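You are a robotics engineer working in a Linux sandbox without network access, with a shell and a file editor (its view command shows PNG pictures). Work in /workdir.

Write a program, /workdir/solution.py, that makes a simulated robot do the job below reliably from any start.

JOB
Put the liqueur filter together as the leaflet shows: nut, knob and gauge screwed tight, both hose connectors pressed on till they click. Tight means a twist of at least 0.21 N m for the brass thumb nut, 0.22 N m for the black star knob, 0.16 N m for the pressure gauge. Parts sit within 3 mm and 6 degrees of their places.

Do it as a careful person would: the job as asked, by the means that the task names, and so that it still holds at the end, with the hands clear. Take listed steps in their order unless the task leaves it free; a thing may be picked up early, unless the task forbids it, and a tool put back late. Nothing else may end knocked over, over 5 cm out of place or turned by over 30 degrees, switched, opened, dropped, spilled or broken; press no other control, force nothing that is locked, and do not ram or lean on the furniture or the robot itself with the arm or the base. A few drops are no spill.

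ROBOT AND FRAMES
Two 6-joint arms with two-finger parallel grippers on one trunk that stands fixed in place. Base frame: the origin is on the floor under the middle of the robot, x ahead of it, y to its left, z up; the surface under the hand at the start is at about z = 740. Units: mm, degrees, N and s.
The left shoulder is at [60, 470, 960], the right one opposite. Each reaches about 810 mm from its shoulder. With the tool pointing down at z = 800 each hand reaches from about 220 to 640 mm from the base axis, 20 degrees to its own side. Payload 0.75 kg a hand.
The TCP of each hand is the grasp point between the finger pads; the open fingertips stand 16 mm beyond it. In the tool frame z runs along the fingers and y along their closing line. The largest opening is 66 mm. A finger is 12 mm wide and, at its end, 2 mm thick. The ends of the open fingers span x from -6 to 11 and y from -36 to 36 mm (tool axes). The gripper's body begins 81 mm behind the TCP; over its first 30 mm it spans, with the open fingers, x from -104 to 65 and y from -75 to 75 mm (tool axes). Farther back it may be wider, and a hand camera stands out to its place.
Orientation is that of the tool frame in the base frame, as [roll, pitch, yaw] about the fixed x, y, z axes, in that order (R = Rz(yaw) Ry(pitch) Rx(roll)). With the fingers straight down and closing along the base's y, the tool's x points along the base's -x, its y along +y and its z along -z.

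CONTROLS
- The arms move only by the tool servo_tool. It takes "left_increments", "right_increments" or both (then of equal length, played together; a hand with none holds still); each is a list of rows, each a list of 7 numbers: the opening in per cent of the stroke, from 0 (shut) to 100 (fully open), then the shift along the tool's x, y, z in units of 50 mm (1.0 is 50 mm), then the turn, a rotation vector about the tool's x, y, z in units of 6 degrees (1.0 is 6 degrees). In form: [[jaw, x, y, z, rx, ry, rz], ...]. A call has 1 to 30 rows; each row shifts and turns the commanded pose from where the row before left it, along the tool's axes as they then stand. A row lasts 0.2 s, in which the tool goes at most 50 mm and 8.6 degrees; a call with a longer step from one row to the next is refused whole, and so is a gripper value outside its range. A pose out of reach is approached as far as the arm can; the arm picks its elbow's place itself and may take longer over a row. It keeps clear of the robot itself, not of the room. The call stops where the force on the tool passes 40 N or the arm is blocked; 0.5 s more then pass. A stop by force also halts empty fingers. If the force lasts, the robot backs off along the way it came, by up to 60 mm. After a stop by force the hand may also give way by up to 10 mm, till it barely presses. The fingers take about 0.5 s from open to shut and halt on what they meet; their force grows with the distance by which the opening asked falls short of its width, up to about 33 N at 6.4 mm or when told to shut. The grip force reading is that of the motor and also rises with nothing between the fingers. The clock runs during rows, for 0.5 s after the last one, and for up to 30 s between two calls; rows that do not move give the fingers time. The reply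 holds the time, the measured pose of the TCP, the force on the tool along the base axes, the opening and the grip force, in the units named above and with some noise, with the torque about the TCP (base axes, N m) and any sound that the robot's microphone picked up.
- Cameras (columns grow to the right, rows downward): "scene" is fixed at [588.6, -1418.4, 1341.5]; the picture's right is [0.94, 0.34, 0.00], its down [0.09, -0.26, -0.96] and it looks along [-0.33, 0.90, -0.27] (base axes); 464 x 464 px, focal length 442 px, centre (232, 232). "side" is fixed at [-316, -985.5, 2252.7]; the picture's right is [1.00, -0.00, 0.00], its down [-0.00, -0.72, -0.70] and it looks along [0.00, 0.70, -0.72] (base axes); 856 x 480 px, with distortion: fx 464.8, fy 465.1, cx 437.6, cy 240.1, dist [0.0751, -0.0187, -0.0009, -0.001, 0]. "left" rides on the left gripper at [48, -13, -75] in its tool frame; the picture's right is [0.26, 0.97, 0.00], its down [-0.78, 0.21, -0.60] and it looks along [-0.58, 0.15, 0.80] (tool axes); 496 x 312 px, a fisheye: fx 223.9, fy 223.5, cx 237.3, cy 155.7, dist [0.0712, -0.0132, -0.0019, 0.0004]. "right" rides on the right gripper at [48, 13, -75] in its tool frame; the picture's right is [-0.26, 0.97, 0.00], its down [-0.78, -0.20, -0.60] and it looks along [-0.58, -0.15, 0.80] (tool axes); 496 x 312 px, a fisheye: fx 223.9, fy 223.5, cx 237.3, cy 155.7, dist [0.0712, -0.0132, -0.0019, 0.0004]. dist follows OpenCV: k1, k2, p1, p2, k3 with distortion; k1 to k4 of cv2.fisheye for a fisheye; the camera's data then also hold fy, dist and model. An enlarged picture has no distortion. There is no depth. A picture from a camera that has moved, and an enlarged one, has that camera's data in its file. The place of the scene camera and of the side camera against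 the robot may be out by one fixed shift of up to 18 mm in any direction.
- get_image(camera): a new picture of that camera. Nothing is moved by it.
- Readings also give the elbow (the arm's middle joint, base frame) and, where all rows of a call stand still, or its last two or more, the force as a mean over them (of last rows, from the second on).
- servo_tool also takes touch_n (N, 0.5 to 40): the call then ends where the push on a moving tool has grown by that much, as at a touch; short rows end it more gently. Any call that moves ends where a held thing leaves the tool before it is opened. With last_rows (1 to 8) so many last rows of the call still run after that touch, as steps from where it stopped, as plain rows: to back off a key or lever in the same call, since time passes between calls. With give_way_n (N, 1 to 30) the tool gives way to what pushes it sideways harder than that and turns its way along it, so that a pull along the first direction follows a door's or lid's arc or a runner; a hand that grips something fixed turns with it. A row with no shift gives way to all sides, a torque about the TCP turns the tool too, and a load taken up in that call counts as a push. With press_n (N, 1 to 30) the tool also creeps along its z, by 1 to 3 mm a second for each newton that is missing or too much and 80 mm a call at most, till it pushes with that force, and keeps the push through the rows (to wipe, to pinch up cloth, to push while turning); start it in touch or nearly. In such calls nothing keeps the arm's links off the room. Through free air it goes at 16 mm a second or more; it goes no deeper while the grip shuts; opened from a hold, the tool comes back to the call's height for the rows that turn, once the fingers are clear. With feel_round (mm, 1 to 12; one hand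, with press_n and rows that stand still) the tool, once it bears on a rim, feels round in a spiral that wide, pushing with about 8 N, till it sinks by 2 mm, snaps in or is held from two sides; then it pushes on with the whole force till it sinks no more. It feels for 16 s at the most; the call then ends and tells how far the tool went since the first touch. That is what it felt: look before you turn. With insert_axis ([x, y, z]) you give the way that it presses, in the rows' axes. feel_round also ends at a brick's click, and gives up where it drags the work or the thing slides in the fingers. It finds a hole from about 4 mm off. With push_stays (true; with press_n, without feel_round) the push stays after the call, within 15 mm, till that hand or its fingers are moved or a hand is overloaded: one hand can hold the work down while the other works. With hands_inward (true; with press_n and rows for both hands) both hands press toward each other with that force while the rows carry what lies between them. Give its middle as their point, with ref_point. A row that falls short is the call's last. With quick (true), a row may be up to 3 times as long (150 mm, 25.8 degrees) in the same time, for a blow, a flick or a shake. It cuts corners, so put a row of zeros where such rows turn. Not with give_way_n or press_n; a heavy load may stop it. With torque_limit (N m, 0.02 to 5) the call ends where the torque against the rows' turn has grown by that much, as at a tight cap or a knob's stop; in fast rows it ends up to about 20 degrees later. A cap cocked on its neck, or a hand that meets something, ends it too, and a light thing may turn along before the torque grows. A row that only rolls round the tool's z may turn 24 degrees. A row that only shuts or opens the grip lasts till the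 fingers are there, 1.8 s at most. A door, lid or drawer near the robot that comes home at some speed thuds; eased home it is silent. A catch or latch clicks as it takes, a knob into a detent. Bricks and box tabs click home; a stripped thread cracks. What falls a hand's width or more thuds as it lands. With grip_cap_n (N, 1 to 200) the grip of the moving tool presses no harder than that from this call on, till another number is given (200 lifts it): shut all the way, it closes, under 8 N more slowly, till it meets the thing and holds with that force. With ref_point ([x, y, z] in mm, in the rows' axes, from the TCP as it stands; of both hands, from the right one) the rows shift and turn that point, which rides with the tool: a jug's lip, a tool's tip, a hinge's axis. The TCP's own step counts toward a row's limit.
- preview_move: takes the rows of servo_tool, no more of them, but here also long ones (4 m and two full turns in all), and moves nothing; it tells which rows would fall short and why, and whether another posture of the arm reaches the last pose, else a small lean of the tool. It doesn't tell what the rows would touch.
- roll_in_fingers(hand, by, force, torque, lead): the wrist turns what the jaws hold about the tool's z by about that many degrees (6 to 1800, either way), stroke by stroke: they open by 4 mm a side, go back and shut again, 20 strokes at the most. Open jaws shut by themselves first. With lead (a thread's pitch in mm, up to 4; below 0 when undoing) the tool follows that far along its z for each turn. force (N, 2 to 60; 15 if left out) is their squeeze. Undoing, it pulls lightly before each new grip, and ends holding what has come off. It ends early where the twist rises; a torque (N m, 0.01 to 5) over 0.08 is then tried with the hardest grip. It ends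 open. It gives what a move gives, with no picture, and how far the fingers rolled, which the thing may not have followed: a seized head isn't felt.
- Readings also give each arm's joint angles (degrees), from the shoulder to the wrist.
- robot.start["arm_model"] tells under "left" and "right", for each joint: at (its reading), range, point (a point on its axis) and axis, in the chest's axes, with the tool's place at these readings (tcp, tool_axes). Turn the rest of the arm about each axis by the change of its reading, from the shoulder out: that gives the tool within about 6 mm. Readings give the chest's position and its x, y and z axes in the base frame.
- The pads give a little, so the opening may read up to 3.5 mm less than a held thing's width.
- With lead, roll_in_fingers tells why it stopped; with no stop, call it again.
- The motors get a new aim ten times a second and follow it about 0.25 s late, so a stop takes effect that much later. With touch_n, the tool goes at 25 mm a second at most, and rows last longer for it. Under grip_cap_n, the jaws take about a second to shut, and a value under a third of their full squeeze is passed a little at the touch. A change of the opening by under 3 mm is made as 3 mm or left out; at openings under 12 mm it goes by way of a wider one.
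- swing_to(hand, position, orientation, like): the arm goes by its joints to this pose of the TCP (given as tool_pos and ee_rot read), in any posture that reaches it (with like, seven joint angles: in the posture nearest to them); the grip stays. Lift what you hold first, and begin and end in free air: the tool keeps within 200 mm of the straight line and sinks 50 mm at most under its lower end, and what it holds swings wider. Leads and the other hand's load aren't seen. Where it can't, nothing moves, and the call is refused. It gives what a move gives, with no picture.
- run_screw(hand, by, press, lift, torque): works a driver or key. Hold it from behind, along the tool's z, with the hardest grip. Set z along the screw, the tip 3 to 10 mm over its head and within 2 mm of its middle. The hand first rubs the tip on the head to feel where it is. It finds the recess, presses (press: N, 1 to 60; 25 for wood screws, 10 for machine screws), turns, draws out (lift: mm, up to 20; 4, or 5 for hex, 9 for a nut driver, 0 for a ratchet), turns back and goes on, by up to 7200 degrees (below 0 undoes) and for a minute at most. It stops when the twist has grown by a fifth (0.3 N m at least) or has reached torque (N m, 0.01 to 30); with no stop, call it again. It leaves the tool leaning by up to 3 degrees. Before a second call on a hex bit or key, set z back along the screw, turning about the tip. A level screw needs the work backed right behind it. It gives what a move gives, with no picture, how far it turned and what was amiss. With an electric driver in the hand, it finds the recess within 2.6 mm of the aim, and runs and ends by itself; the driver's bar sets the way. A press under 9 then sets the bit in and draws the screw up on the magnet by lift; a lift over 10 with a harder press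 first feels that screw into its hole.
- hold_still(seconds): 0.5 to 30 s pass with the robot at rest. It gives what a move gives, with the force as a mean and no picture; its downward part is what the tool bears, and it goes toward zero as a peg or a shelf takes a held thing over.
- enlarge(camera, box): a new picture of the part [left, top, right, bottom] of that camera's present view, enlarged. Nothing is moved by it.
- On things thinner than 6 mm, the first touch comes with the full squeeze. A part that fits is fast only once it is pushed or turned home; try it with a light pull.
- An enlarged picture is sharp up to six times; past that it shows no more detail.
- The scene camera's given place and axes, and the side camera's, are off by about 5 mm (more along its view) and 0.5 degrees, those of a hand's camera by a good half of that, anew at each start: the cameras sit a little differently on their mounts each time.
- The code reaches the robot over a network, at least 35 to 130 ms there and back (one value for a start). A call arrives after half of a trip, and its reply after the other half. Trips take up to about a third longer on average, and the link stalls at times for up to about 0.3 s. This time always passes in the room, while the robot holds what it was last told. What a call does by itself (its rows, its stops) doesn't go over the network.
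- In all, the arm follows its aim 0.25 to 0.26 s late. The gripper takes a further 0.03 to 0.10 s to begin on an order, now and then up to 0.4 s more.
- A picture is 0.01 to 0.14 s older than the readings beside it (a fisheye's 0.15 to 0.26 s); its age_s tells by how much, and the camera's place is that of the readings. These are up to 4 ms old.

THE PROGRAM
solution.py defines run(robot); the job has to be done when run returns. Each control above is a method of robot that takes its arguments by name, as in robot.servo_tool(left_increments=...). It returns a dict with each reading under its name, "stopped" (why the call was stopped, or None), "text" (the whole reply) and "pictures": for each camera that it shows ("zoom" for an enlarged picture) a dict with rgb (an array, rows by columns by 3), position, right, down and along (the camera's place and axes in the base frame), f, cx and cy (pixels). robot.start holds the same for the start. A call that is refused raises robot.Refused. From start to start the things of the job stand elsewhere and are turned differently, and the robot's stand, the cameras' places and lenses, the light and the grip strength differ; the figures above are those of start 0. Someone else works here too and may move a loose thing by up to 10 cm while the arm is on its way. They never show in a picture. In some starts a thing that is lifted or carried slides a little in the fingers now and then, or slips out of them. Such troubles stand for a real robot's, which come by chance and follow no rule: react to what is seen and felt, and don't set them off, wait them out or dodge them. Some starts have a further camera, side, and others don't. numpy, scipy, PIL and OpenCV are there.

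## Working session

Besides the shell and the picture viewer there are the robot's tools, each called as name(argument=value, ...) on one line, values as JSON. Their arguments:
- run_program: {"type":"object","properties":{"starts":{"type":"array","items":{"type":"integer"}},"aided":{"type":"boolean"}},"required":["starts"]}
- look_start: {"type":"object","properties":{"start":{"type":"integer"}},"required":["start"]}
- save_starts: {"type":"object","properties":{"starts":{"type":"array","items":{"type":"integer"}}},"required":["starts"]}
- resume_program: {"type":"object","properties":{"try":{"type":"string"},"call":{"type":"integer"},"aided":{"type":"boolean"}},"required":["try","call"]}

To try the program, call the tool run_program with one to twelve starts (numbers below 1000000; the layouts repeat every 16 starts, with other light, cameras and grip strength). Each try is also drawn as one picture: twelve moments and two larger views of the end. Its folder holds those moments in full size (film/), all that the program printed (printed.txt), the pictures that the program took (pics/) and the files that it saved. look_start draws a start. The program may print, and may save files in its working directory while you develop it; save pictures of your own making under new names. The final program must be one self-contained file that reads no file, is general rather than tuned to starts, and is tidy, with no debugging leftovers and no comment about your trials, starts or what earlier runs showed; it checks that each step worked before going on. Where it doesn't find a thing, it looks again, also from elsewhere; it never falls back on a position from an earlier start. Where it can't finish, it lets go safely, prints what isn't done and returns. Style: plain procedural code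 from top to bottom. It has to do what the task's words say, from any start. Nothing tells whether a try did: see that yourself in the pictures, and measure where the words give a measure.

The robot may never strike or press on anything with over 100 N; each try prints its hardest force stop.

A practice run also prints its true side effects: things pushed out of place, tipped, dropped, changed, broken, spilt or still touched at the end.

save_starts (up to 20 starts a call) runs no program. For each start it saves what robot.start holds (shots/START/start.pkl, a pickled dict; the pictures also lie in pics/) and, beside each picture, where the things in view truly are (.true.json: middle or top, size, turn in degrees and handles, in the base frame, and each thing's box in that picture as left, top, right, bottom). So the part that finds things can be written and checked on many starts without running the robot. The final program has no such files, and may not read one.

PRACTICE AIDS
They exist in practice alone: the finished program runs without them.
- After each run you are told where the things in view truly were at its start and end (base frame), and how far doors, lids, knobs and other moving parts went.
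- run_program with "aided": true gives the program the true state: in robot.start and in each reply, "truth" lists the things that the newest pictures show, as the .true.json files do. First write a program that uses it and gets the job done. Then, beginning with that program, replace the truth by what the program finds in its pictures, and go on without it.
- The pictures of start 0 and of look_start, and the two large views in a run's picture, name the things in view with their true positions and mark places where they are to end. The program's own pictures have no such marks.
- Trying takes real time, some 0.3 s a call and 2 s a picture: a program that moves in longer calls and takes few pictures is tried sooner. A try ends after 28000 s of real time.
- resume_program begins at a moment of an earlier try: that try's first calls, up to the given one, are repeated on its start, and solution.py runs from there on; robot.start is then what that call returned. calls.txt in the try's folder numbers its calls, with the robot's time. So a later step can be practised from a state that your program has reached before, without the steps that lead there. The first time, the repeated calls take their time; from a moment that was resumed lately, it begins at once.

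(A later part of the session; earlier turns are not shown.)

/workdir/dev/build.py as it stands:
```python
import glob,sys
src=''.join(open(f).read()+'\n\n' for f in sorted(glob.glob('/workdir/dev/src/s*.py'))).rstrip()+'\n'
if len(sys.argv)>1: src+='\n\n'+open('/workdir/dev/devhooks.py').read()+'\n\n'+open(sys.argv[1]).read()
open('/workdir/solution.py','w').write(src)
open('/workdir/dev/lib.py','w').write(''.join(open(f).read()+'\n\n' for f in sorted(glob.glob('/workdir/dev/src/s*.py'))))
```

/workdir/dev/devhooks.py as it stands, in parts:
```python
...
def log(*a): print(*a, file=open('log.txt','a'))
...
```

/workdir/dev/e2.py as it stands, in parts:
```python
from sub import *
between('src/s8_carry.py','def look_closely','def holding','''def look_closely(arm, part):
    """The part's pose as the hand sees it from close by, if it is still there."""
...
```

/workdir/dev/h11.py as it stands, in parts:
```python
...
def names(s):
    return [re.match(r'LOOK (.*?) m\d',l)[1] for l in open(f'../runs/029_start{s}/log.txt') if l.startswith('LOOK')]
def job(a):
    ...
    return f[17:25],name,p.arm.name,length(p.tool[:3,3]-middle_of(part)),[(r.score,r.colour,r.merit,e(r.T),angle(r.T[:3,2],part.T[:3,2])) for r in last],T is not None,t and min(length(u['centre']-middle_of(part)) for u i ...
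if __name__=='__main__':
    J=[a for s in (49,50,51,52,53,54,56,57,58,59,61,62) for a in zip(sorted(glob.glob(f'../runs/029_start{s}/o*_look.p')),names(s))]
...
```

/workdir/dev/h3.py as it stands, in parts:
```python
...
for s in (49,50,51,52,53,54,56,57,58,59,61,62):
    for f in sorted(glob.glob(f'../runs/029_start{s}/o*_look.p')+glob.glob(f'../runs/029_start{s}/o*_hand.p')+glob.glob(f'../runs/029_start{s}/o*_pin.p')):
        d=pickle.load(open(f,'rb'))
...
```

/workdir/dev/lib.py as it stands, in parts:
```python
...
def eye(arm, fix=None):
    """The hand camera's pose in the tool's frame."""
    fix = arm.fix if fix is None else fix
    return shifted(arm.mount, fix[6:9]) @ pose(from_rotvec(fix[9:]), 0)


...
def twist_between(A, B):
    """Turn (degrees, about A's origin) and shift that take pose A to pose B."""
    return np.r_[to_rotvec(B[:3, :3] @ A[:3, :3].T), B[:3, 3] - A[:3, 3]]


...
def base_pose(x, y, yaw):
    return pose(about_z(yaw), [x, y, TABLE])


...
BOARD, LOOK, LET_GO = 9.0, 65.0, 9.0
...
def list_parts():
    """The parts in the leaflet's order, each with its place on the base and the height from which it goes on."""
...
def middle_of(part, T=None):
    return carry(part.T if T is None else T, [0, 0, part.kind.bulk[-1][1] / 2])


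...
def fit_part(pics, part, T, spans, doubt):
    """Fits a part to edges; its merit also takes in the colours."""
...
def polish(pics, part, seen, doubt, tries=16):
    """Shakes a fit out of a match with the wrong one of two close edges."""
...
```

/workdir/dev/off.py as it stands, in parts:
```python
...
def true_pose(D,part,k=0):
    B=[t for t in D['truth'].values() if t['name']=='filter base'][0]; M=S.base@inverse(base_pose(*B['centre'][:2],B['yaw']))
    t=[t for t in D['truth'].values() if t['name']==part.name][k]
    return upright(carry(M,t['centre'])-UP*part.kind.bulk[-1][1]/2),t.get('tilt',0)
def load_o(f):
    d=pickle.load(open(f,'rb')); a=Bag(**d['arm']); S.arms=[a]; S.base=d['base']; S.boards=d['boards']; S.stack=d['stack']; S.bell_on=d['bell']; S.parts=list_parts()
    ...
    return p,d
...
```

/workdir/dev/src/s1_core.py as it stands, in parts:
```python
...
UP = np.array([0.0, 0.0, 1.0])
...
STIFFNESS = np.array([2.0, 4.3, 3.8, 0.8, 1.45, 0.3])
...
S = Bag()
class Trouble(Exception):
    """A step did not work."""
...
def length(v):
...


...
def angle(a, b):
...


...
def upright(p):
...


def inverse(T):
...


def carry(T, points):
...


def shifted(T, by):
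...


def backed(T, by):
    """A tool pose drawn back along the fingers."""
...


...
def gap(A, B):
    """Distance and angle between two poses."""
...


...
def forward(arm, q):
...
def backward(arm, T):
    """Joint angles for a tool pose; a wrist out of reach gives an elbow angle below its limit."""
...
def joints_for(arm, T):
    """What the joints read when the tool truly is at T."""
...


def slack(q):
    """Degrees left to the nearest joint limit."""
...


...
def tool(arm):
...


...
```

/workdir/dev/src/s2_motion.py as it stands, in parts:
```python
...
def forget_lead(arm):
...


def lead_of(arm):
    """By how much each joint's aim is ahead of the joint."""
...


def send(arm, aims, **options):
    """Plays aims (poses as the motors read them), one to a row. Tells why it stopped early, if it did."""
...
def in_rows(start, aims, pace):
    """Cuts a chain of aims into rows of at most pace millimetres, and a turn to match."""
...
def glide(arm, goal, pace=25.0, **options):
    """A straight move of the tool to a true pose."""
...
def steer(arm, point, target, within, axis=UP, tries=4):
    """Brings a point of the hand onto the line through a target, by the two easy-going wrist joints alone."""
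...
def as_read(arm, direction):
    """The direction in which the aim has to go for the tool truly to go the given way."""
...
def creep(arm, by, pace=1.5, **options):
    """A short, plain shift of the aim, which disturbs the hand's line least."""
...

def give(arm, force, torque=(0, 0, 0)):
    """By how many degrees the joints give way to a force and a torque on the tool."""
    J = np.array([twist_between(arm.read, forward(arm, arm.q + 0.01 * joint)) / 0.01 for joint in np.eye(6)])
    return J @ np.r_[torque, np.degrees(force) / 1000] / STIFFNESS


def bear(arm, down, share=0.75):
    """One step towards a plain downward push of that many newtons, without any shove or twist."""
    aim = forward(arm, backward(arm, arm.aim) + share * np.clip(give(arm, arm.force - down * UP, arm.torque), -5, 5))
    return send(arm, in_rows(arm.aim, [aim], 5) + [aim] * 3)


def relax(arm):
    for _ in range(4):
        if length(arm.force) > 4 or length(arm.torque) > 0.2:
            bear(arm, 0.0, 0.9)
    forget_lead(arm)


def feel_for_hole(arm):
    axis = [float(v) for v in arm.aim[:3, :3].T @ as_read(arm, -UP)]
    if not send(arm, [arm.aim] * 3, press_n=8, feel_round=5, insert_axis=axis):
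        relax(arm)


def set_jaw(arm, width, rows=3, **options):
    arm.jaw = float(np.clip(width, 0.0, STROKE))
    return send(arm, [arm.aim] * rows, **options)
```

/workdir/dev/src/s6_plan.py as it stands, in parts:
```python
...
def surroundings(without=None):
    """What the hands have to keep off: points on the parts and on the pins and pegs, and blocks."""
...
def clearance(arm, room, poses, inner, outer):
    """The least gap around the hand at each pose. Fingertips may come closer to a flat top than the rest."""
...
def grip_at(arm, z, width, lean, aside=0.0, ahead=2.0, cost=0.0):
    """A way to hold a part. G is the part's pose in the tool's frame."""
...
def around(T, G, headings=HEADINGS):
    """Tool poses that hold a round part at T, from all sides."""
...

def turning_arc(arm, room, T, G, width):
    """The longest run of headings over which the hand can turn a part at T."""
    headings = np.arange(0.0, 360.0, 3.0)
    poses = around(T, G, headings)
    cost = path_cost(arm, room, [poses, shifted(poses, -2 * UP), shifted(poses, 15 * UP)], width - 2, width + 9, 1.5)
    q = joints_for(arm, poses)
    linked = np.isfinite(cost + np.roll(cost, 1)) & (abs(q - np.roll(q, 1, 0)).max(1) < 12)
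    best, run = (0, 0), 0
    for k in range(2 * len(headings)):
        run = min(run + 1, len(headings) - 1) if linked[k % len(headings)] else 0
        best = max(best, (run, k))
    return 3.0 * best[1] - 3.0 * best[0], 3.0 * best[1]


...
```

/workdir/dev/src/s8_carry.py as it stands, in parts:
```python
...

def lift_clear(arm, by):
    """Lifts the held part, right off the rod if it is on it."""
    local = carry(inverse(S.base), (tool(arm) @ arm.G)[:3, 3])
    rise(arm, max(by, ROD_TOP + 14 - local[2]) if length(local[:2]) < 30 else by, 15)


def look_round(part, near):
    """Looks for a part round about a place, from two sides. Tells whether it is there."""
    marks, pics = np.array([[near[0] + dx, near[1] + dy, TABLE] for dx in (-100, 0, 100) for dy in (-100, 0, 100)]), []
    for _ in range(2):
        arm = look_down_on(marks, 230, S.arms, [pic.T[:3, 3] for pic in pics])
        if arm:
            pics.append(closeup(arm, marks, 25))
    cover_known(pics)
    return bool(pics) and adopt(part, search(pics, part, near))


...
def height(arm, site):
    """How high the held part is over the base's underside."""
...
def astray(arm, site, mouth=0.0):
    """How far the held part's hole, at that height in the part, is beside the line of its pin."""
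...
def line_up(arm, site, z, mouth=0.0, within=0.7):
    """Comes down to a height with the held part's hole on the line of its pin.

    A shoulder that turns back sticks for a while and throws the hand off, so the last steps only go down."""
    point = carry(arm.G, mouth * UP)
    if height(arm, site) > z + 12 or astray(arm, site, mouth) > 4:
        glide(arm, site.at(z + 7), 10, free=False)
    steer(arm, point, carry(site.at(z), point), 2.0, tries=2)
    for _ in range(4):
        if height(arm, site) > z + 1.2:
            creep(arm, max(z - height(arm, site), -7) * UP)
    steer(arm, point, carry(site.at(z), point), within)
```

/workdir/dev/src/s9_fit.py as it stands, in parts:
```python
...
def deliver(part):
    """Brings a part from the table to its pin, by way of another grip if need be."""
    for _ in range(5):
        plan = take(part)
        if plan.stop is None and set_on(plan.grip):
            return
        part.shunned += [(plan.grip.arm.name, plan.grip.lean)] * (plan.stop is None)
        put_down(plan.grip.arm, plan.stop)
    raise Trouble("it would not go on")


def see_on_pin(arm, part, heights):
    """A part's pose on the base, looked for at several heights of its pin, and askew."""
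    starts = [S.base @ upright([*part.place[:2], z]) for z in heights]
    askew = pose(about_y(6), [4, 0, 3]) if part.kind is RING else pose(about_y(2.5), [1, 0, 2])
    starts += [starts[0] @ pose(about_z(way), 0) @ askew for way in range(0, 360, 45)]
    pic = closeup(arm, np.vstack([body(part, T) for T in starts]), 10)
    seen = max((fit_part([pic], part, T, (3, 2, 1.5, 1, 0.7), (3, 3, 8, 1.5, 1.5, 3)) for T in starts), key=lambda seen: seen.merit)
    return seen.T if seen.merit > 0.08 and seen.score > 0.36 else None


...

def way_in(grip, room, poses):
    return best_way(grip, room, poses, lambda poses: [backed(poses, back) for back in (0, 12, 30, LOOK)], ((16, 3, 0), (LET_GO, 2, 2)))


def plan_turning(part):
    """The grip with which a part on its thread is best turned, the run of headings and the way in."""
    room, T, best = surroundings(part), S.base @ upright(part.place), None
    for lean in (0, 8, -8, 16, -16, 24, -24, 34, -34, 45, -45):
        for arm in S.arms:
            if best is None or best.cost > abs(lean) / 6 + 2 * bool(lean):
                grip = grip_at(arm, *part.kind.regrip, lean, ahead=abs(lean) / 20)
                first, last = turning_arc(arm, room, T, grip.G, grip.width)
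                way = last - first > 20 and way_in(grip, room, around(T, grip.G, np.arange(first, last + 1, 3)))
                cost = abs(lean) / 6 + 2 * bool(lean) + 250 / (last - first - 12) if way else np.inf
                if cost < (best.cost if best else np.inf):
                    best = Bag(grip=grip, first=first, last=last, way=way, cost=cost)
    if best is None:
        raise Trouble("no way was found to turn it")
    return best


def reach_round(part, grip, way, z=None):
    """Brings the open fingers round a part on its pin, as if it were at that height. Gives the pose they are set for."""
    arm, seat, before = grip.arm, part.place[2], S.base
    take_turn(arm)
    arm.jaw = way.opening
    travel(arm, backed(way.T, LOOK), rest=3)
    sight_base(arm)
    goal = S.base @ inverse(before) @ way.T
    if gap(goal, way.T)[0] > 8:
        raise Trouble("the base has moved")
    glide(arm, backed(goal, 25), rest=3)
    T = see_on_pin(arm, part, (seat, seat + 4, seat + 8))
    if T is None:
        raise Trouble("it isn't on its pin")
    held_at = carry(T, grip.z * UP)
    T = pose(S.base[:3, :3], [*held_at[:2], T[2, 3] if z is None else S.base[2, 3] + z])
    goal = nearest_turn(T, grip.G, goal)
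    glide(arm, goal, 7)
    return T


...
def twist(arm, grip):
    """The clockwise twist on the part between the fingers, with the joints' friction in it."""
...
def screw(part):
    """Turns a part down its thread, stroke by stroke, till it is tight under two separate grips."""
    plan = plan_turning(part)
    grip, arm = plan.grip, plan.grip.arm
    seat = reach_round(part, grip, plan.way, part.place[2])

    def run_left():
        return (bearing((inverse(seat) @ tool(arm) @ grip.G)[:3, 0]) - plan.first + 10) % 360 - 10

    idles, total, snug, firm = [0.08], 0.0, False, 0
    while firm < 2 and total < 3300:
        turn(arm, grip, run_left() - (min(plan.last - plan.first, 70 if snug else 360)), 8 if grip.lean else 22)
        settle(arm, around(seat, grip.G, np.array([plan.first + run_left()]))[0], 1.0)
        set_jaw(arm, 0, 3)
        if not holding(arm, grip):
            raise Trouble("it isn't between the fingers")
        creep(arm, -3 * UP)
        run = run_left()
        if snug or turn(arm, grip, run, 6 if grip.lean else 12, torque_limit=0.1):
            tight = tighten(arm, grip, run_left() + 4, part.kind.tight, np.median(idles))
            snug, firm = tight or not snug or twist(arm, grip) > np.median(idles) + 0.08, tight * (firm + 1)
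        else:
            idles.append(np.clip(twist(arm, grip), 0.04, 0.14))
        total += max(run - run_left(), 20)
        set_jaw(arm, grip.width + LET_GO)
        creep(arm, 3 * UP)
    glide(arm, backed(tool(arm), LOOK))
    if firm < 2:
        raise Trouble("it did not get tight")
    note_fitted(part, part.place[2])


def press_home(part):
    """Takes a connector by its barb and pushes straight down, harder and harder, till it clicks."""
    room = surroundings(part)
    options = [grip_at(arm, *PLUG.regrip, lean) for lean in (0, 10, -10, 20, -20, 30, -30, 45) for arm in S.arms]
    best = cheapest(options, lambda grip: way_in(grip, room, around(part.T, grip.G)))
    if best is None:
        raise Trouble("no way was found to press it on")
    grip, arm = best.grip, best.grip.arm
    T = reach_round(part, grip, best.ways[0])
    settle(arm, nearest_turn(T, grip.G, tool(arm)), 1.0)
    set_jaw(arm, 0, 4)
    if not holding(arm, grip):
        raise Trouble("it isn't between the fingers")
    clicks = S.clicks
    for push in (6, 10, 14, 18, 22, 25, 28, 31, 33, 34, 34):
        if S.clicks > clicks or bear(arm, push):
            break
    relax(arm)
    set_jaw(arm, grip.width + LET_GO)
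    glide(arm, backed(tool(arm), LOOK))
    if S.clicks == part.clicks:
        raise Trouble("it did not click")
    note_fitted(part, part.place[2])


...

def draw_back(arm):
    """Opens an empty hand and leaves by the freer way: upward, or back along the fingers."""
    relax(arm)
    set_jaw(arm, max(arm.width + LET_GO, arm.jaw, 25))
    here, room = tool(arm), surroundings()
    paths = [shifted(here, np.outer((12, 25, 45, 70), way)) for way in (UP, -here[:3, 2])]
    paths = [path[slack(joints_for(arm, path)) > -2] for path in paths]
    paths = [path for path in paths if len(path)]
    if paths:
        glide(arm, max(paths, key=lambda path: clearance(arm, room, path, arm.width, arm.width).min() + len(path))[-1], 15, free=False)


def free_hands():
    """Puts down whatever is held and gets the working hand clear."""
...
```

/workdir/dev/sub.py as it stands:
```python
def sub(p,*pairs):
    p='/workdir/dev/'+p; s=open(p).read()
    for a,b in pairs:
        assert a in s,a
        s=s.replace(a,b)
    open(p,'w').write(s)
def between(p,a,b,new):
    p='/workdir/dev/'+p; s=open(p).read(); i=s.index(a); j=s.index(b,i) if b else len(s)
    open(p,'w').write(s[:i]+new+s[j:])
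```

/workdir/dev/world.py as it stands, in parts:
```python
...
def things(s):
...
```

```bash
cd /workdir/dev && python3 - <<'E'
from sub import *
sub('src/s8_carry.py',
('''    if height(arm, site) > z + 12 or astray(arm, site, mouth) > 4:
        glide(arm, site.at(z + 7), 10, free=False)
''','''    for _ in range(2):
        if height(arm, site) > z + 13 or astray(arm, site, mouth) > 4 or gap(tool(arm), site.at(z))[1] > 1.8:
            glide(arm, site.at(z + 8), 10)
'''),
('''    for _ in range(4):
        if height(arm, site) > z + 1.2:
            creep(arm, max(z - height(arm, site), -7) * UP)
''','''    for _ in range(5):
        if height(arm, site) > z + 1.2 and arm.force[2] < 10:
            creep(arm, -np.clip(height(arm, site) - z, 3, 6) * UP)
'''))
sub('src/s9_fit.py',
('''    seen = max((fit_part([pic], part, T, (3, 2, 1.5, 1, 0.7), (3, 3, 8, 1.5, 1.5, 3)) for T in starts), key=lambda seen: seen.merit)
    return seen.T if seen.merit > 0.08 and seen.score > 0.36 else None
''','''    doubt, alike = (3, 3, 8, 1.5, 1.5, 3), part.kind.two_sided
    seen = max((fit_part([pic], part, T, (3, 2, 1.5, 1, 0.7), doubt) for T in starts), key=lambda seen: seen.merit if alike else seen.edges)
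    if not alike:
        seen = polish([pic], part, seen, doubt)
    return seen.T if seen.score > 0.36 and (seen.merit > 0.08 if alike else seen.edges > 0.2) else None
'''))
E
python3 build.py; cat > i4.py <<'E'
from off import *
import glob,re
from multiprocessing import Pool
def attempt(a):
    f,k,present=a
    p,d=load_o(f); part=S.parts[k]; lib.closeup=lambda *a:p; R=[]
    f0=lib.polish
    def fp(*a): R.append(f0(*a)); return R[-1]
    lib.polish=fp; T=see_on_pin(p.arm,part,np.arange(part.place[2],part.place[2]+9,4)); lib.polish=f0
    b=R[-1]; c=[t for t in d['truth'] if t['name']==part.name]; B=[t for t in d['truth'] if t['name']=='filter base']
    tr=None
    if c and B: tr=carry(inverse(base_pose(*B[0]['centre'][:2],B[0]['yaw'])),c[0]['centre'])-part.place-UP*part.kind.bulk[-1][1]/2
    return f[17:25],part.name[:10],present,T is not None,b.score,b.edges,b.colour,(carry(inverse(S.base),middle_of(part,b.T))-part.place-UP*part.kind.bulk[-1][1]/2),angle(b.T[:3,2],UP),tr,c and c[0]['tilt']
if __name__=='__main__':
    J=[]; names=[p.name for p in list_parts()]
    for s in (49,50,51,52,53,54,56,57,58,59,61,62):
        N=[re.match(r'PIN (.*?) m\d',l)[1] for l in open(f'../runs/029_start{s}/log.txt') if l.startswith('PIN')]
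        for f,n in zip(sorted(glob.glob(f'../runs/029_start{s}/o*_pin.p')),N):
            k=names.index(n)
            if k>=9:
                J.append((f,k,True))
                if k<13 and len(J)%3==0: J.append((f,k+1,False))
    R=Pool(2).map(attempt,J); pickle.dump(R,open('pin.pkl','wb'))
E
time python3 i4.py; cat > i5.py <<'E'
import pickle,numpy as np
np.set_printoptions(suppress=True,precision=1,linewidth=200)
R=pickle.load(open('pin.pkl','rb')); good=[]
for f,n,pres,ok,s,e,c,off,tilt,tr,tt in R:
    on=pres and tr is not None and np.hypot(*tr[:2])<4 and tt<10
    if on and ok and s>0.45 and e>0.3 and abs(tilt-tt)<2.5 and abs(off-tr).max()<2.5: good.append(tilt-tt); continue
    if not on and not ok and s<0.3: continue
    print(f,n,'on' if on else 'OFF',ok,f's{s:.2f} e{e:.2f} c{c:.2f}',off,round(tilt,1),tr,tt)
print(len(R),len(good),np.mean(good),np.std(good))
E
python3 i5.py
```

```text
51/o1146 pressure g on False s0.13 e0.10 c0.80 [-1.2  1.2  0.1] 2.0 [-0.2  0.2  0. ] 0
51/o1150 pressure g on False s0.08 e0.06 c0.76 [-2.4 -0.5  2.3] 3.4 [-0.2  0.2  0. ] 0
51/o1155 pressure g on False s0.10 e0.07 c0.72 [-0.2  0.4  8.6] 1.3 [-0.2  0.2  0. ] 0
52/o1491 pressure g on True s0.54 e0.40 c0.88 [ 0.2 -0.7 -0.5] 3.0 [0.5 0.1 0. ] 0
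54/o0584 clear filt on True s0.62 e0.59 c0.43 [-1.3  2.3 -2.2] 0.5 [-1.   1.   0.5] 1
59/o1308 red hose c OFF False s0.33 e0.33 c0.40 [0.  2.9 2.4] 3.3 [-2.1  8.6  6.5] 24
59/o1388 red hose c OFF False s0.30 e0.29 c0.16 [-1.5  3.1  3.8] 4.7 [-2.1  8.6  6.5] 24
62/o0883 pressure g on True s0.66 e0.50 c0.80 [-0.5 -0.9  4.3] 0.6 [0.6 1.7 5. ] 0
207 138 0.11189408783338 0.4325588430361769
real	0m19.711s
user	0m37.443s
sys	0m0.449s
```

```bash
cd /workdir; awk '/STATE on11/{p=1} p' runs/029_start54/log.txt | cut -c1-125 | sed 's/<fit_in//; s/row [0-9]* ([a-z]* hand)://' | head -22; for s in 49 50 51 52 53 54 56 57 58 59 61 62; do echo -n "$s: "; grep -E "^TURN" runs/029_start$s/log.txt | awk '{printf "%s %s %d | ",$2,$3,$5-$4}'; echo; done; cat dev/b7.py
```

```text
STATE on11 call 858
TURN left 34 594.0 654.0
  859 1234s r travel<park<take_turn r19 T[-111.9 -479.2  264.2] F[3. 1. 1.] Tz-0.06 w49.5  
  860 1238s l travel<reach_round<screw r19 T[ 54.4  64.4 119.4] F[-2.  2.  1.] Tz0.01 w55.8  
BASE (array([398.5, -18.5, 740.8]), np.float64(1.0), array([ 0., -0.])) ([399.0, -15.0, 819.0], 1.0)
  862 1240s l glide<reach_round<screw r5 T[64.2 51.7 81.8] F[-2.  2.  1.] Tz-0.01 w55.8  
PIN pressure gauge m0.57 s0.83 (array([-0.4,  0.4,  4.8]), np.float64(0.3)) err[-0.6 -3.1 -0.2] tilt 0.3/0 true on base [65.6
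  864 1242s l glide<reach_round<screw r7 T[64.8 37.4 60.6] F[-3.  3.  1.] Tz0.02 w55.8  
  865 1243s l turn<screw r3 T[66.8 40.3 57.6] F[ 2. -1. -2.] Tz0.09 w55.5  
  866 1244s l settle<screw r3 T[67.  40.3 57.7] F[ 3. -1. -2.] Tz0.00 w55.5  
  867 1245s l settle<screw r3 T[66.5 41.2 59. ] F[ 4. -1. -3.] Tz0.04 w55.5  
  868 1246s l settle<screw r3 T[66.2 40.8 59.3] F[ 4.  2. -3.] Tz-0.02 w54.9  
  869 1247s l settle<screw r2 T[65.  40.4 60. ] F[ 1.  7. -4.] Tz0.23 w54.9  
  870 1248s l settle<screw r2 T[65.9 38.7 61.6] F[ 3.  4. -4.] Tz0.10 w54.9  
  871 1249s l settle<screw r2 T[65.2 38.  62.6] F[ 3.  3. -5.] Tz0.03 w54.9  
  872 1250s l settle<screw r2 T[64.8 38.5 62.3] F[ 2.  4. -4.] Tz0.03 w54.9  
  873 1252s l set_jaw<screw r3 T[63.6 36.7 63.1] F[ 4.  4. -1.] Tz0.06 w39.0  
  874 1253s l creep<screw r3 T[63.7 36.6 63.2] F[3. 6. 0.] Tz0.06 w39.0  
  875 1256s l turn<screw r11 T[59.5 20.6 73.3] F[-6.  4.  0.] Tz-0.03 w38.7  
TWIST 0.10 q6 0.04 hand -123.8 T [-0.04  0.    0.06] F [-6.2  3.9  0.1] 
  876 1258s l set_jaw<screw r3 T[59.2 20.9 71.5] F[ 0. -0. -0.] Tz0.02 w48.6  
  877 1259s l creep<screw r3 T[59.3 21.  74.1] F[-5.  3.  0.] Tz0.04 w48.6  
49: right 0 336 | right 0 336 | right 8 51 | 
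50: left 0 336 | left 0 336 | right 24 60 | 
51: right 8 207 | right 8 159 | left -45 42 | left 34 45 | 
52: right 8 195 | right 8 150 | right 8 99 | 
53: right 0 339 | right 0 339 | right 8 99 | 
54: right 0 336 | right 8 243 | left 34 60 | 
56: right 0 336 | right 0 336 | left 8 99 | 
57: left 0 336 | left 0 336 | right 16 72 | 
58: left 0 339 | left 8 237 | left 8 240 | left 8 240 | left 8 99 | 
59: right 8 129 | right 8 123 | right 16 126 | right 8 99 | right 8 99 | 
61: left 0 339 | left 0 339 | left 8 99 | 
62: left 0 336 | left 8 213 | left 8 99 | 
from off import *
import time,glob
def world(n):
    D=load_sv(f'sv/{n}.pkl'); S.base,S.boards,Ts,S.bare,S.back=pickle.load(open(f'sv/w{n}.p','rb'))
    for p,T in zip(S.parts,Ts): p.T=rested(p,T[None])[0]
    for a in S.arms: a.held=None
if __name__=='__main__':
  for n in sys.argv[1:] or [f[3:5] for f in sorted(glob.glob('sv/*.pkl'))]:
    world(n); t=time.time(); out=''
    for p in S.parts:
        for k in range(3):
            try: b=plan_carry(p)
            except Trouble: out+=f' {p.kind.name}:NONE'+(f'[{bearing(p.T[:3,2]):.0f}]' if p.T[2,2]<.5 else ''); break
            if p.kind is DISC and b.stop is None: break
            out+=(f' {p.kind.name[:2]}:' if k==0 else '>')+f'{b.grip.arm.name[0].upper()}{b.grip.lean:.0f}'+('~' if b.stop is not None and b.stop[2,2]<.5 else '')
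            if b.stop is None: out+=f'({b.cost:.0f})'; break
            p.T=b.stop
        p.T=S.base@upright(p.place)
        try:
            if p.kind in (NUT,KNOB,GAUGE): b=plan_turning(p); out+=f'[T {b.grip.arm.name[0].upper()}{b.grip.lean} {b.last-b.first:.0f}]'
            if p.kind is PLUG:
                room=surroundings(p); options=[grip_at(arm,*PLUG.regrip,lean) for lean in (0,10,-10,20,-20,30,-30,45) for arm in S.arms]
                b=cheapest(options,lambda grip:way_in(grip,room,around(shifted(p.T,4*UP),grip.G))); out+=f'[P {b.grip.arm.name[0].upper()}{b.grip.lean}]' if b else '[P NONE]'
        except Trouble: out+='[T NONE]'
    print(n,out,round(time.time()-t),flush=True)
```

```bash
cd /workdir/dev && python3 - <<'E'
from sub import *
between('src/s2_motion.py','def give','def set_jaw','''def bear(arm, down, share=0.75):
    """One step towards a plain downward push of that many newtons, without any shove or twist."""
    J = np.array([twist_between(arm.read, forward(arm, arm.q + 0.01 * joint)) / 0.01 for joint in np.eye(6)])
    excess = np.r_[arm.torque, np.degrees(arm.force - down * UP) / 1000]
    aim = forward(arm, backward(arm, arm.aim) + share * np.clip(J @ excess / STIFFNESS, -5, 5))
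    stopped = send(arm, in_rows(arm.aim, [aim], 5) + [aim] * 3)
    arm.bias = lead_of(arm)
    return stopped


def relax(arm):
    for _ in range(4):
        if length(arm.force) > 4 or length(arm.torque) > 0.2:
            bear(arm, 0.0, 0.9)


def feel_for_hole(arm):
    axis = [float(v) for v in arm.aim[:3, :3].T @ as_read(arm, -UP)]
    if not send(arm, [arm.aim] * 3, press_n=8, feel_round=5, insert_axis=axis):
        forget_lead(arm)
        relax(arm)


''')
sub('src/s6_plan.py',
('''def turning_arc(arm, room, T, G, width):
    """The longest run of headings over which the hand can turn a part at T."""
''','''def turning_arc(arm, room, T, G, width, least):
    """The longest run of headings over which the hand can turn a part at T, keeping that far off other things."""
'''),("width - 2, width + 9, 1.5)","width - 2, width + LET_GO, least)"))
between('src/s9_fit.py','def plan_turning','def reach_round','''def plan_turning(part):
    """The grip with which a part on its thread is best turned, the run of headings and the way in."""
    room, T, best = surroundings(part), S.base @ upright(part.place), None
    for least, extra in ((4.5, 0), (1.5, 4)):
        for lean in (0, 8, -8, 16, -16, 24, -24, 34, -34, 45, -45):
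            for arm in S.arms:
                cost = extra + abs(lean) / 6 + 2 * bool(lean)
                if best is None or best.cost > cost:
                    grip = grip_at(arm, *part.kind.regrip, lean, ahead=abs(lean) / 20)
                    first, last = turning_arc(arm, room, T, grip.G, grip.width, least)
                    way = last - first > 20 and way_in(grip, room, around(T, grip.G, np.arange(first, last + 1, 3)))
                    if way and (best is None or best.cost > cost + 250 / (last - first - 12)):
                        best = Bag(grip=grip, first=first, last=last, way=way, cost=cost + 250 / (last - first - 12))
    if best is None:
        raise Trouble("no way was found to turn it")
    return best


''')
sub('src/s9_fit.py',
('''    seat = reach_round(part, grip, plan.way, part.place[2])

''','''    seat = reach_round(part, grip, plan.way, part.place[2])
    set_jaw(arm, grip.width + LET_GO)

'''),
('''        creep(arm, -3 * UP)
        run = run_left()
''','''        bear(arm, 4, 0.9)
        run = run_left()
'''),
('''        set_jaw(arm, grip.width + LET_GO)
        creep(arm, 3 * UP)
    glide(arm, backed(tool(arm), LOOK))
''','''        bear(arm, 0, 0.9)
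        set_jaw(arm, grip.width + LET_GO)
    leave(arm)
'''),
('''    clicks = S.clicks
    for push in (6, 10, 14, 18, 22, 25, 28, 31, 33, 34, 34):
        if S.clicks > clicks or bear(arm, push):
            break
    relax(arm)
    set_jaw(arm, grip.width + LET_GO)
    glide(arm, backed(tool(arm), LOOK))
''','''    barb, clicks = carry(inverse(tool(arm)) @ T, grip.z * UP) * [1, 0, 1], S.clicks
    steer(arm, barb, carry(S.base, part.place), 0.7, tries=3)
    for push in (6, 10, 14, 18, 22, 25, 28, 31, 33, 34, 34):
        if S.clicks > clicks or bear(arm, push):
            break
    relax(arm)
    steer(arm, barb, carry(S.base, part.place), 1.0, tries=2)
    set_jaw(arm, grip.width + LET_GO)
    leave(arm)
'''),
('''def draw_back(arm):
    """Opens an empty hand and leaves by the freer way: upward, or back along the fingers."""
    relax(arm)
    set_jaw(arm, max(arm.width + LET_GO, arm.jaw, 25))
    here, room = tool(arm), surroundings()
    paths = [shifted(here, np.outer((12, 25, 45, 70), way)) for way in (UP, -here[:3, 2])]
    paths = [path[slack(joints_for(arm, path)) > -2] for path in paths]
    paths = [path for path in paths if len(path)]
    if paths:
        glide(arm, max(paths, key=lambda path: clearance(arm, room, path, arm.width, arm.width).min() + len(path))[-1], 15, free=False)


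''',''),
('''        draw_back(arm)
''','''        relax(arm)
        set_jaw(arm, max(arm.width + LET_GO * (arm.jaw < arm.width - 1 or arm.jaw == 0), arm.jaw))
        leave(arm)
'''),
('''        glide(arm, backed(goal, 25), rest=3)''','''        glide(arm, backed(goal, 25), rest=3)''') if 0 else ('def way_in','def way_in'))
sub('src/s8_carry.py',('''def lift_clear''','''def leave(arm):
    """Takes the open hand away by the freer way: upward, or back along the fingers."""
    here, room = tool(arm), surroundings()
    paths = [shifted(here, np.outer((12, 25, 45, LOOK), way)) for way in (-here[:3, 2], UP)]
    paths = [path[slack(joints_for(arm, path)) > -2] for path in paths]
    paths = [path for path in paths if len(path)]
    if paths:
        glide(arm, max(paths, key=lambda path: clearance(arm, room, path, arm.width, arm.width).min() + len(path))[-1], 20)


def lift_clear'''))
E
grep -n "LOOK))" src/*.py; sed -n '/^def free_hands/,/^def take_stock/p' src/s9_fit.py
```

```text
src/s8_carry.py:123:            glide(arm, backed(goal, LOOK))
src/s8_carry.py:153:        glide(arm, backed(tool(arm), LOOK))
def free_hands():
    """Puts down whatever is held and gets the working hand clear."""
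    arm = S.busy
    if arm and arm.held:
        lift_clear(arm, 20)
        put_down(arm)
    elif arm:
        relax(arm)
        set_jaw(arm, max(arm.width + LET_GO * (arm.jaw < arm.width - 1 or arm.jaw == 0), arm.jaw))
        leave(arm)


def take_stock(part):
```

```bash
cd /workdir/dev && python3 build.py && sed -e 's|f=-Jm@np.r_\[j\[.T.\],np.degrees(j\[.F.\])/1000\]/STIFFNESS|f=-Jm@np.r_[j["T"]+np.cross(-HAND_LENGTH*T[:3,2],j["F"])/1000,np.degrees(j["F"])/1000]/STIFFNESS|' i3.py > i6.py && grep -c HAND_LENGTH i6.py && python3 i6.py | grep -v "^019" | tail -28
```

```text
1
025_start32 left 66
  q1  +1: n11 f +0.03±0.03 lead +0.16±0.27 | -1: n17 f -0.01±0.06 lead -0.24±0.30 | bias -0.11±0.31 step sd 0.15
  q2  +1: n22 f +0.09±0.03 lead +0.10±0.41 | -1: n17 f -0.15±0.09 lead -0.83±0.53 | bias -0.26±0.58 step sd 0.31
  q3  +1: n19 f +0.08±0.02 lead +0.41±0.64 | -1: n21 f -0.09±0.05 lead -0.45±0.64 | bias -0.01±0.62 step sd 0.31
  q4  +1: n26 f +0.02±0.03 lead -0.31±0.45 | -1: n17 f -0.02±0.02 lead -0.35±0.52 | bias -0.28±0.46 step sd 0.18
  q5  +1: n20 f +0.02±0.02 lead -0.15±0.29 | -1: n24 f -0.02±0.02 lead -0.30±0.52 | bias -0.21±0.41 step sd 0.19
  q6  +1: n26 f +0.12±0.08 lead +0.23±0.32 | -1: n15 f -0.08±0.09 lead -0.05±0.33 | bias +0.03±0.32 step sd 0.17
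025_start32 right 46
  q1  +1: n15 f +0.02±0.06 lead +0.39±0.42 | -1: n17 f -0.02±0.06 lead +0.16±0.49 | bias +0.42±0.49 step sd 0.26
  q2  +1: n19 f +0.12±0.03 lead +0.11±0.29 | -1: n18 f -0.16±0.08 lead -0.71±0.84 | bias -0.30±0.60 step sd 0.35
  q3  +1: n17 f +0.07±0.03 lead +0.29±0.74 | -1: n15 f -0.07±0.04 lead -0.40±0.61 | bias -0.03±0.68 step sd 0.46
  q4  +1: n24 f +0.02±0.04 lead +0.33±1.54 | -1: n16 f -0.01±0.03 lead +1.26±1.89 | bias +0.73±1.67 step sd 0.28
  q5  +1: n20 f +0.02±0.02 lead +0.06±0.46 | -1: n20 f -0.02±0.02 lead -0.21±0.28 | bias -0.06±0.42 step sd 0.30
  q6  +1: n21 f +0.07±0.07 lead -0.33±1.40 | -1: n21 f -0.06±0.10 lead -0.78±1.65 | bias -0.60±1.50 step sd 0.50
025_start35 left 64
  q1  +1: n12 f +0.01±0.05 lead +0.15±0.17 | -1: n11 f -0.03±0.06 lead -0.50±0.16 | bias -0.11±0.27 step sd 0.16
  q2  +1: n22 f +0.11±0.03 lead -0.74±0.29 | -1: n10 f -0.13±0.07 lead -1.21±0.77 | bias -1.10±0.51 step sd 0.16
  q3  +1: n 9 f +0.08±0.02 lead -0.14±0.32 | -1: n28 f -0.08±0.03 lead -0.96±0.41 | bias -0.79±0.46 step sd 0.29
  q4  +1: n25 f +0.01±0.04 lead +1.09±0.46 | -1: n20 f -0.01±0.04 lead +0.81±0.37 | bias +0.91±0.40 step sd 0.24
  q5  +1: n26 f +0.01±0.02 lead +0.01±0.41 | -1: n18 f -0.01±0.02 lead -0.03±0.20 | bias -0.06±0.34 step sd 0.27
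  q6  +1: n19 f +0.08±0.09 lead -0.13±0.40 | -1: n21 f -0.05±0.09 lead -0.68±0.26 | bias -0.40±0.35 step sd 0.27
025_start35 right 66
  q1  +1: n22 f +0.02±0.04 lead +1.00±0.77 | -1: n24 f -0.01±0.07 lead +0.34±0.70 | bias +0.84±0.84 step sd 0.18
  q2  +1: n23 f +0.09±0.03 lead +0.22±0.25 | -1: n26 f -0.18±0.07 lead -1.08±0.51 | bias -0.25±0.62 step sd 0.25
  q3  +1: n22 f +0.07±0.02 lead +0.53±0.32 | -1: n20 f -0.11±0.03 lead -0.54±0.48 | bias +0.01±0.65 step sd 0.32
  q4  +1: n28 f +0.03±0.03 lead +0.53±0.87 | -1: n20 f -0.02±0.03 lead +0.61±0.81 | bias +0.56±0.83 step sd 0.24
  q5  +1: n26 f +0.02±0.02 lead -0.12±0.28 | -1: n26 f -0.02±0.02 lead -0.26±0.23 | bias -0.16±0.27 step sd 0.20
  q6  +1: n28 f +0.11±0.08 lead +0.36±0.37 | -1: n28 f -0.10±0.08 lead -0.26±0.39 | bias +0.07±0.44 step sd 0.25
```

```bash
cd /workdir; for s in 49 53 59 61; do echo == $s; grep -E "press_home|relax<press|^TRUE .* hose|^PIN .* hose" runs/029_start$s/log.txt | grep -v "travel\|glide" | tail -15 | cut -c1-135 | sed 's/<fit_in//; s/<press_home//'; done
```

```text
== 49
PIN red hose connector m0.20 s0.60 (array([-0.5,  0.2,  0.9]), np.float64(1.9)) err[-1.4  1.2  0.4] tilt 1.9/2 true on base [-67.1 -28.
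TRUE red hose connector [-67.1 -28.   26.5] tilt 2 yaw -43.0 base [426.0, -144.0, 819.0] 33.0
TRUE blue hose connector [ 65.8 -27.2  34.5] tilt 1 yaw -100.0 base [426.0, -144.0, 819.0] 33.0
PIN blue hose connector m0.37 s0.79 (array([ 0.3, -0. ,  8.1]), np.float64(1.4)) err[-1.6  2.6 -0.4] tilt 1.4/1 true on base [ 65.8 -27
  983 1604s r set_jaw r4 T[ 67.6 -31.   73.6] F[1. 0. 2.] Tz-0.03 w9.2  
  984 1605s r bear r5 T[ 67.6 -31.2  73.5] F[-1. -2.  6.] Tz-0.05 w9.2  
  985 1607s r bear r5 T[ 67.3 -31.1  71.5] F[0. 1. 7.] Tz-0.00 w9.2  
  986 1608s r bear r5 T[ 67.3 -31.2  70.8] F[ 1.  0. 12.] Tz0.04 w9.2  
  987 1610s r bear r5 T[ 67.5 -31.3  69.9] F[ 0. -1. 16.] Tz-0.02 w9.2  
  988 1612s r bear r5 T[ 67.5 -31.3  69.4] F[ 1.  2. 20.] Tz-0.01 w9.2  
  989 1613s r bear r5 T[ 67.7 -31.4  65.3] F[ 2.  1. 20.] Tz0.03 w9.2  {'heard': 'snap'}
  990 1616s r bear<relax r10 T[ 67.7 -31.2  65.5] F[-1. -1.  0.] Tz-0.08 w9.2  
  991 1617s r set_jaw r3 T[ 67.3 -29.9  65.6] F[-1. -1.  0.] Tz0.06 w19.3  
PIN blue hose connector m0.48 s0.83 (array([0.1, 0. , 1. ]), np.float64(0.8)) err[-1.7  3.6  0.5] tilt 0.8/1 true on base [ 65.2 -28.1 
TRUE blue hose connector [ 65.2 -28.1  26.5] tilt 1 yaw -100.0 base [426.0, -144.0, 819.0] 33.0
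== 53
TRUE red hose connector [-66.9 -29.2  26.5] tilt 4 yaw 47.0 base [400.0, -148.0, 819.0] -137.0
TRUE blue hose connector [ 64.7 -28.9  30.5] tilt 2 yaw -17.0 base [400.0, -148.0, 819.0] -137.0
PIN blue hose connector m0.13 s0.65 (array([-0. , -0.1,  5.1]), np.float64(2.1)) err[2.3 4.8 0.6] tilt 2.1/2 true on base [ 64.7 -28.9 
  931 1594s r settle r2 T[ 65.6 -27.9  69.8] F[-1. -2. -0.] Tz-0.00 w26.0  
  932 1596s r set_jaw r4 T[ 65.7 -27.6  69.9] F[-3. -3.  6.] Tz-0.05 w9.5  
  933 1597s r bear r5 T[ 65.7 -27.6  69.9] F[-1.  0.  4.] Tz0.01 w9.5  
  934 1599s r bear r5 T[ 65.6 -27.5  70. ] F[-0. -0.  8.] Tz0.04 w9.5  
  935 1601s r bear r5 T[ 65.6 -27.3  70. ] F[-0.  0. 14.] Tz-0.03 w9.5  
  936 1602s r bear r4 T[ 65.6 -27.3  70. ] F[ 0. -0. 15.] Tz0.03 w9.5  
  937 1604s r bear r5 T[ 65.6 -27.3  69.4] F[-0. -1. 20.] Tz0.01 w9.5  
  938 1605s r bear r4 T[ 65.8 -27.3  65.5] F[ 2.  2. 17.] Tz0.01 w9.5  {'heard': 'snap'}
  939 1607s r bear<relax r8 T[ 65.8 -27.7  65.3] F[0. 2. 2.] Tz-0.01 w9.5  
  940 1609s r set_jaw r3 T[ 66.9 -27.   64.7] F[0. 1. 1.] Tz0.03 w19.5  
PIN blue hose connector m0.15 s0.47 (array([ 0.7, -0.7,  2.1]), np.float64(0.9)) err[1.4 4.5 1.6] tilt 0.9/1 true on base [ 65.4 -28.1 
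TRUE blue hose connector [ 65.4 -28.1  26.5] tilt 1 yaw -17.0 base [400.0, -148.0, 819.0] -137.0
== 59
  1566 2616s l settle r2 T[ 69.  -28.7  71.6] F[ 1. -1. -1.] Tz-0.06 w26.4  
  1567 2618s l set_jaw r4 T[ 68.  -28.3  71.7] F[ 2. -2.  0.] Tz-0.06 w9.6  
  1568 2619s l bear r5 T[ 67.9 -28.4  71.8] F[ 1. -1.  3.] Tz-0.04 w9.3  
  1569 2621s l bear r5 T[ 67.9 -28.5  71.7] F[ 0. -0.  3.] Tz0.00 w9.3  
  1570 2623s l bear r6 T[ 67.8 -28.8  71.6] F[ 1. -2. 10.] Tz-0.01 w9.3  
  1571 2625s l bear r6 T[ 67.7 -29.   70.6] F[ 1. -1. 16.] Tz0.02 w9.3  
  1572 2626s l bear r5 T[ 67.5 -29.4  70. ] F[ 1. -1. 18.] Tz-0.05 w9.3  
  1573 2628s l bear r5 T[ 67.5 -29.4  70. ] F[ 1. -1. 22.] Tz-0.01 w9.3  
  1574 2629s l bear r5 T[ 67.5 -29.1  69.2] F[ 0.  0. 25.] Tz-0.04 w9.3  
  1575 2631s l bear r5 T[ 67.4 -29.9  66.1] F[ 0. -2. 27.] Tz-0.01 w9.3  {'heard': 'snap'}
  1576 2634s l bear<relax r13 T[ 67.2 -29.7  66.2] F[-1.  3.  7.] Tz0.05 w9.3  
  1577 2636s l bear<relax r5 T[ 67.3 -29.8  66.2] F[-1.  1.  1.] Tz-0.03 w9.3  
  1578 2637s l set_jaw r3 T[ 67.4 -30.9  66.2] F[-1.  2.  0.] Tz-0.02 w19.5  
PIN blue hose connector m0.17 s0.58 (array([0.2, 0.4, 1.6]), np.float64(4.9)) err[0.1 2.3 1. ] tilt 4.9/5 true on base [ 66.9 -28.1  49
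TRUE blue hose connector [ 66.9 -28.1  26.5] tilt 5 yaw 164.0 base [455.0, -16.0, 819.0] 173.0
== 61
PIN blue hose connector m0.12 s0.33 None 
TROUBLE it isn't on its pin reach_round
PIN blue hose connector m0.44 s0.81 (array([ 0.1, -0.2,  4.1]), np.float64(1.0)) err[-3.6 -1.3 -0.4] tilt 1.0/1 true on base [ 65.9 -27
PIN blue hose connector m0.11 s0.63 (array([-0.4,  0.4,  4.9]), np.float64(1.3)) err[-3.6 -1.1  0.4] tilt 1.3/1 true on base [ 65.9 -27
  959 1440s l settle r3 T[ 65.6 -28.2  70.5] F[-2.  2.  1.] Tz0.06 w25.9  
  960 1442s l set_jaw r4 T[ 64.7 -28.6  70.5] F[-2.  2.  1.] Tz0.05 w9.6  
  961 1443s l bear r5 T[ 64.8 -28.4  70.5] F[-1.  0.  4.] Tz0.03 w9.6  
  962 1445s l bear r5 T[ 65.  -28.3  70.3] F[-1. -0.  9.] Tz-0.02 w9.6  
  963 1446s l bear r5 T[ 65.5 -28.1  69.9] F[-1.  1. 14.] Tz0.01 w9.4  
  964 1448s l bear r5 T[ 65.6 -28.   69.5] F[ 0. -1. 16.] Tz0.03 w9.4  
  965 1450s l bear r5 T[ 66.6 -28.2  65.4] F[ 2. -2. 16.] Tz-0.03 w9.4  {'heard': 'snap'}
  966 1452s l bear<relax r9 T[ 66.7 -28.2  65.5] F[-1.  1.  3.] Tz0.06 w9.4  
  967 1453s l set_jaw r3 T[ 67.4 -28.4  65.5] F[-1.  2.  1.] Tz-0.01 w19.5  
PIN blue hose connector m0.23 s0.61 (array([-0.1,  0.2,  1.1]), np.float64(2.6)) err[-4.2 -1.4  0.5] tilt 2.6/2 true on base [ 66.3 -28
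TRUE blue hose connector [ 66.3 -28.7  26.5] tilt 2 yaw -179.0 base [375.0, 6.0, 819.0] 155.0
```

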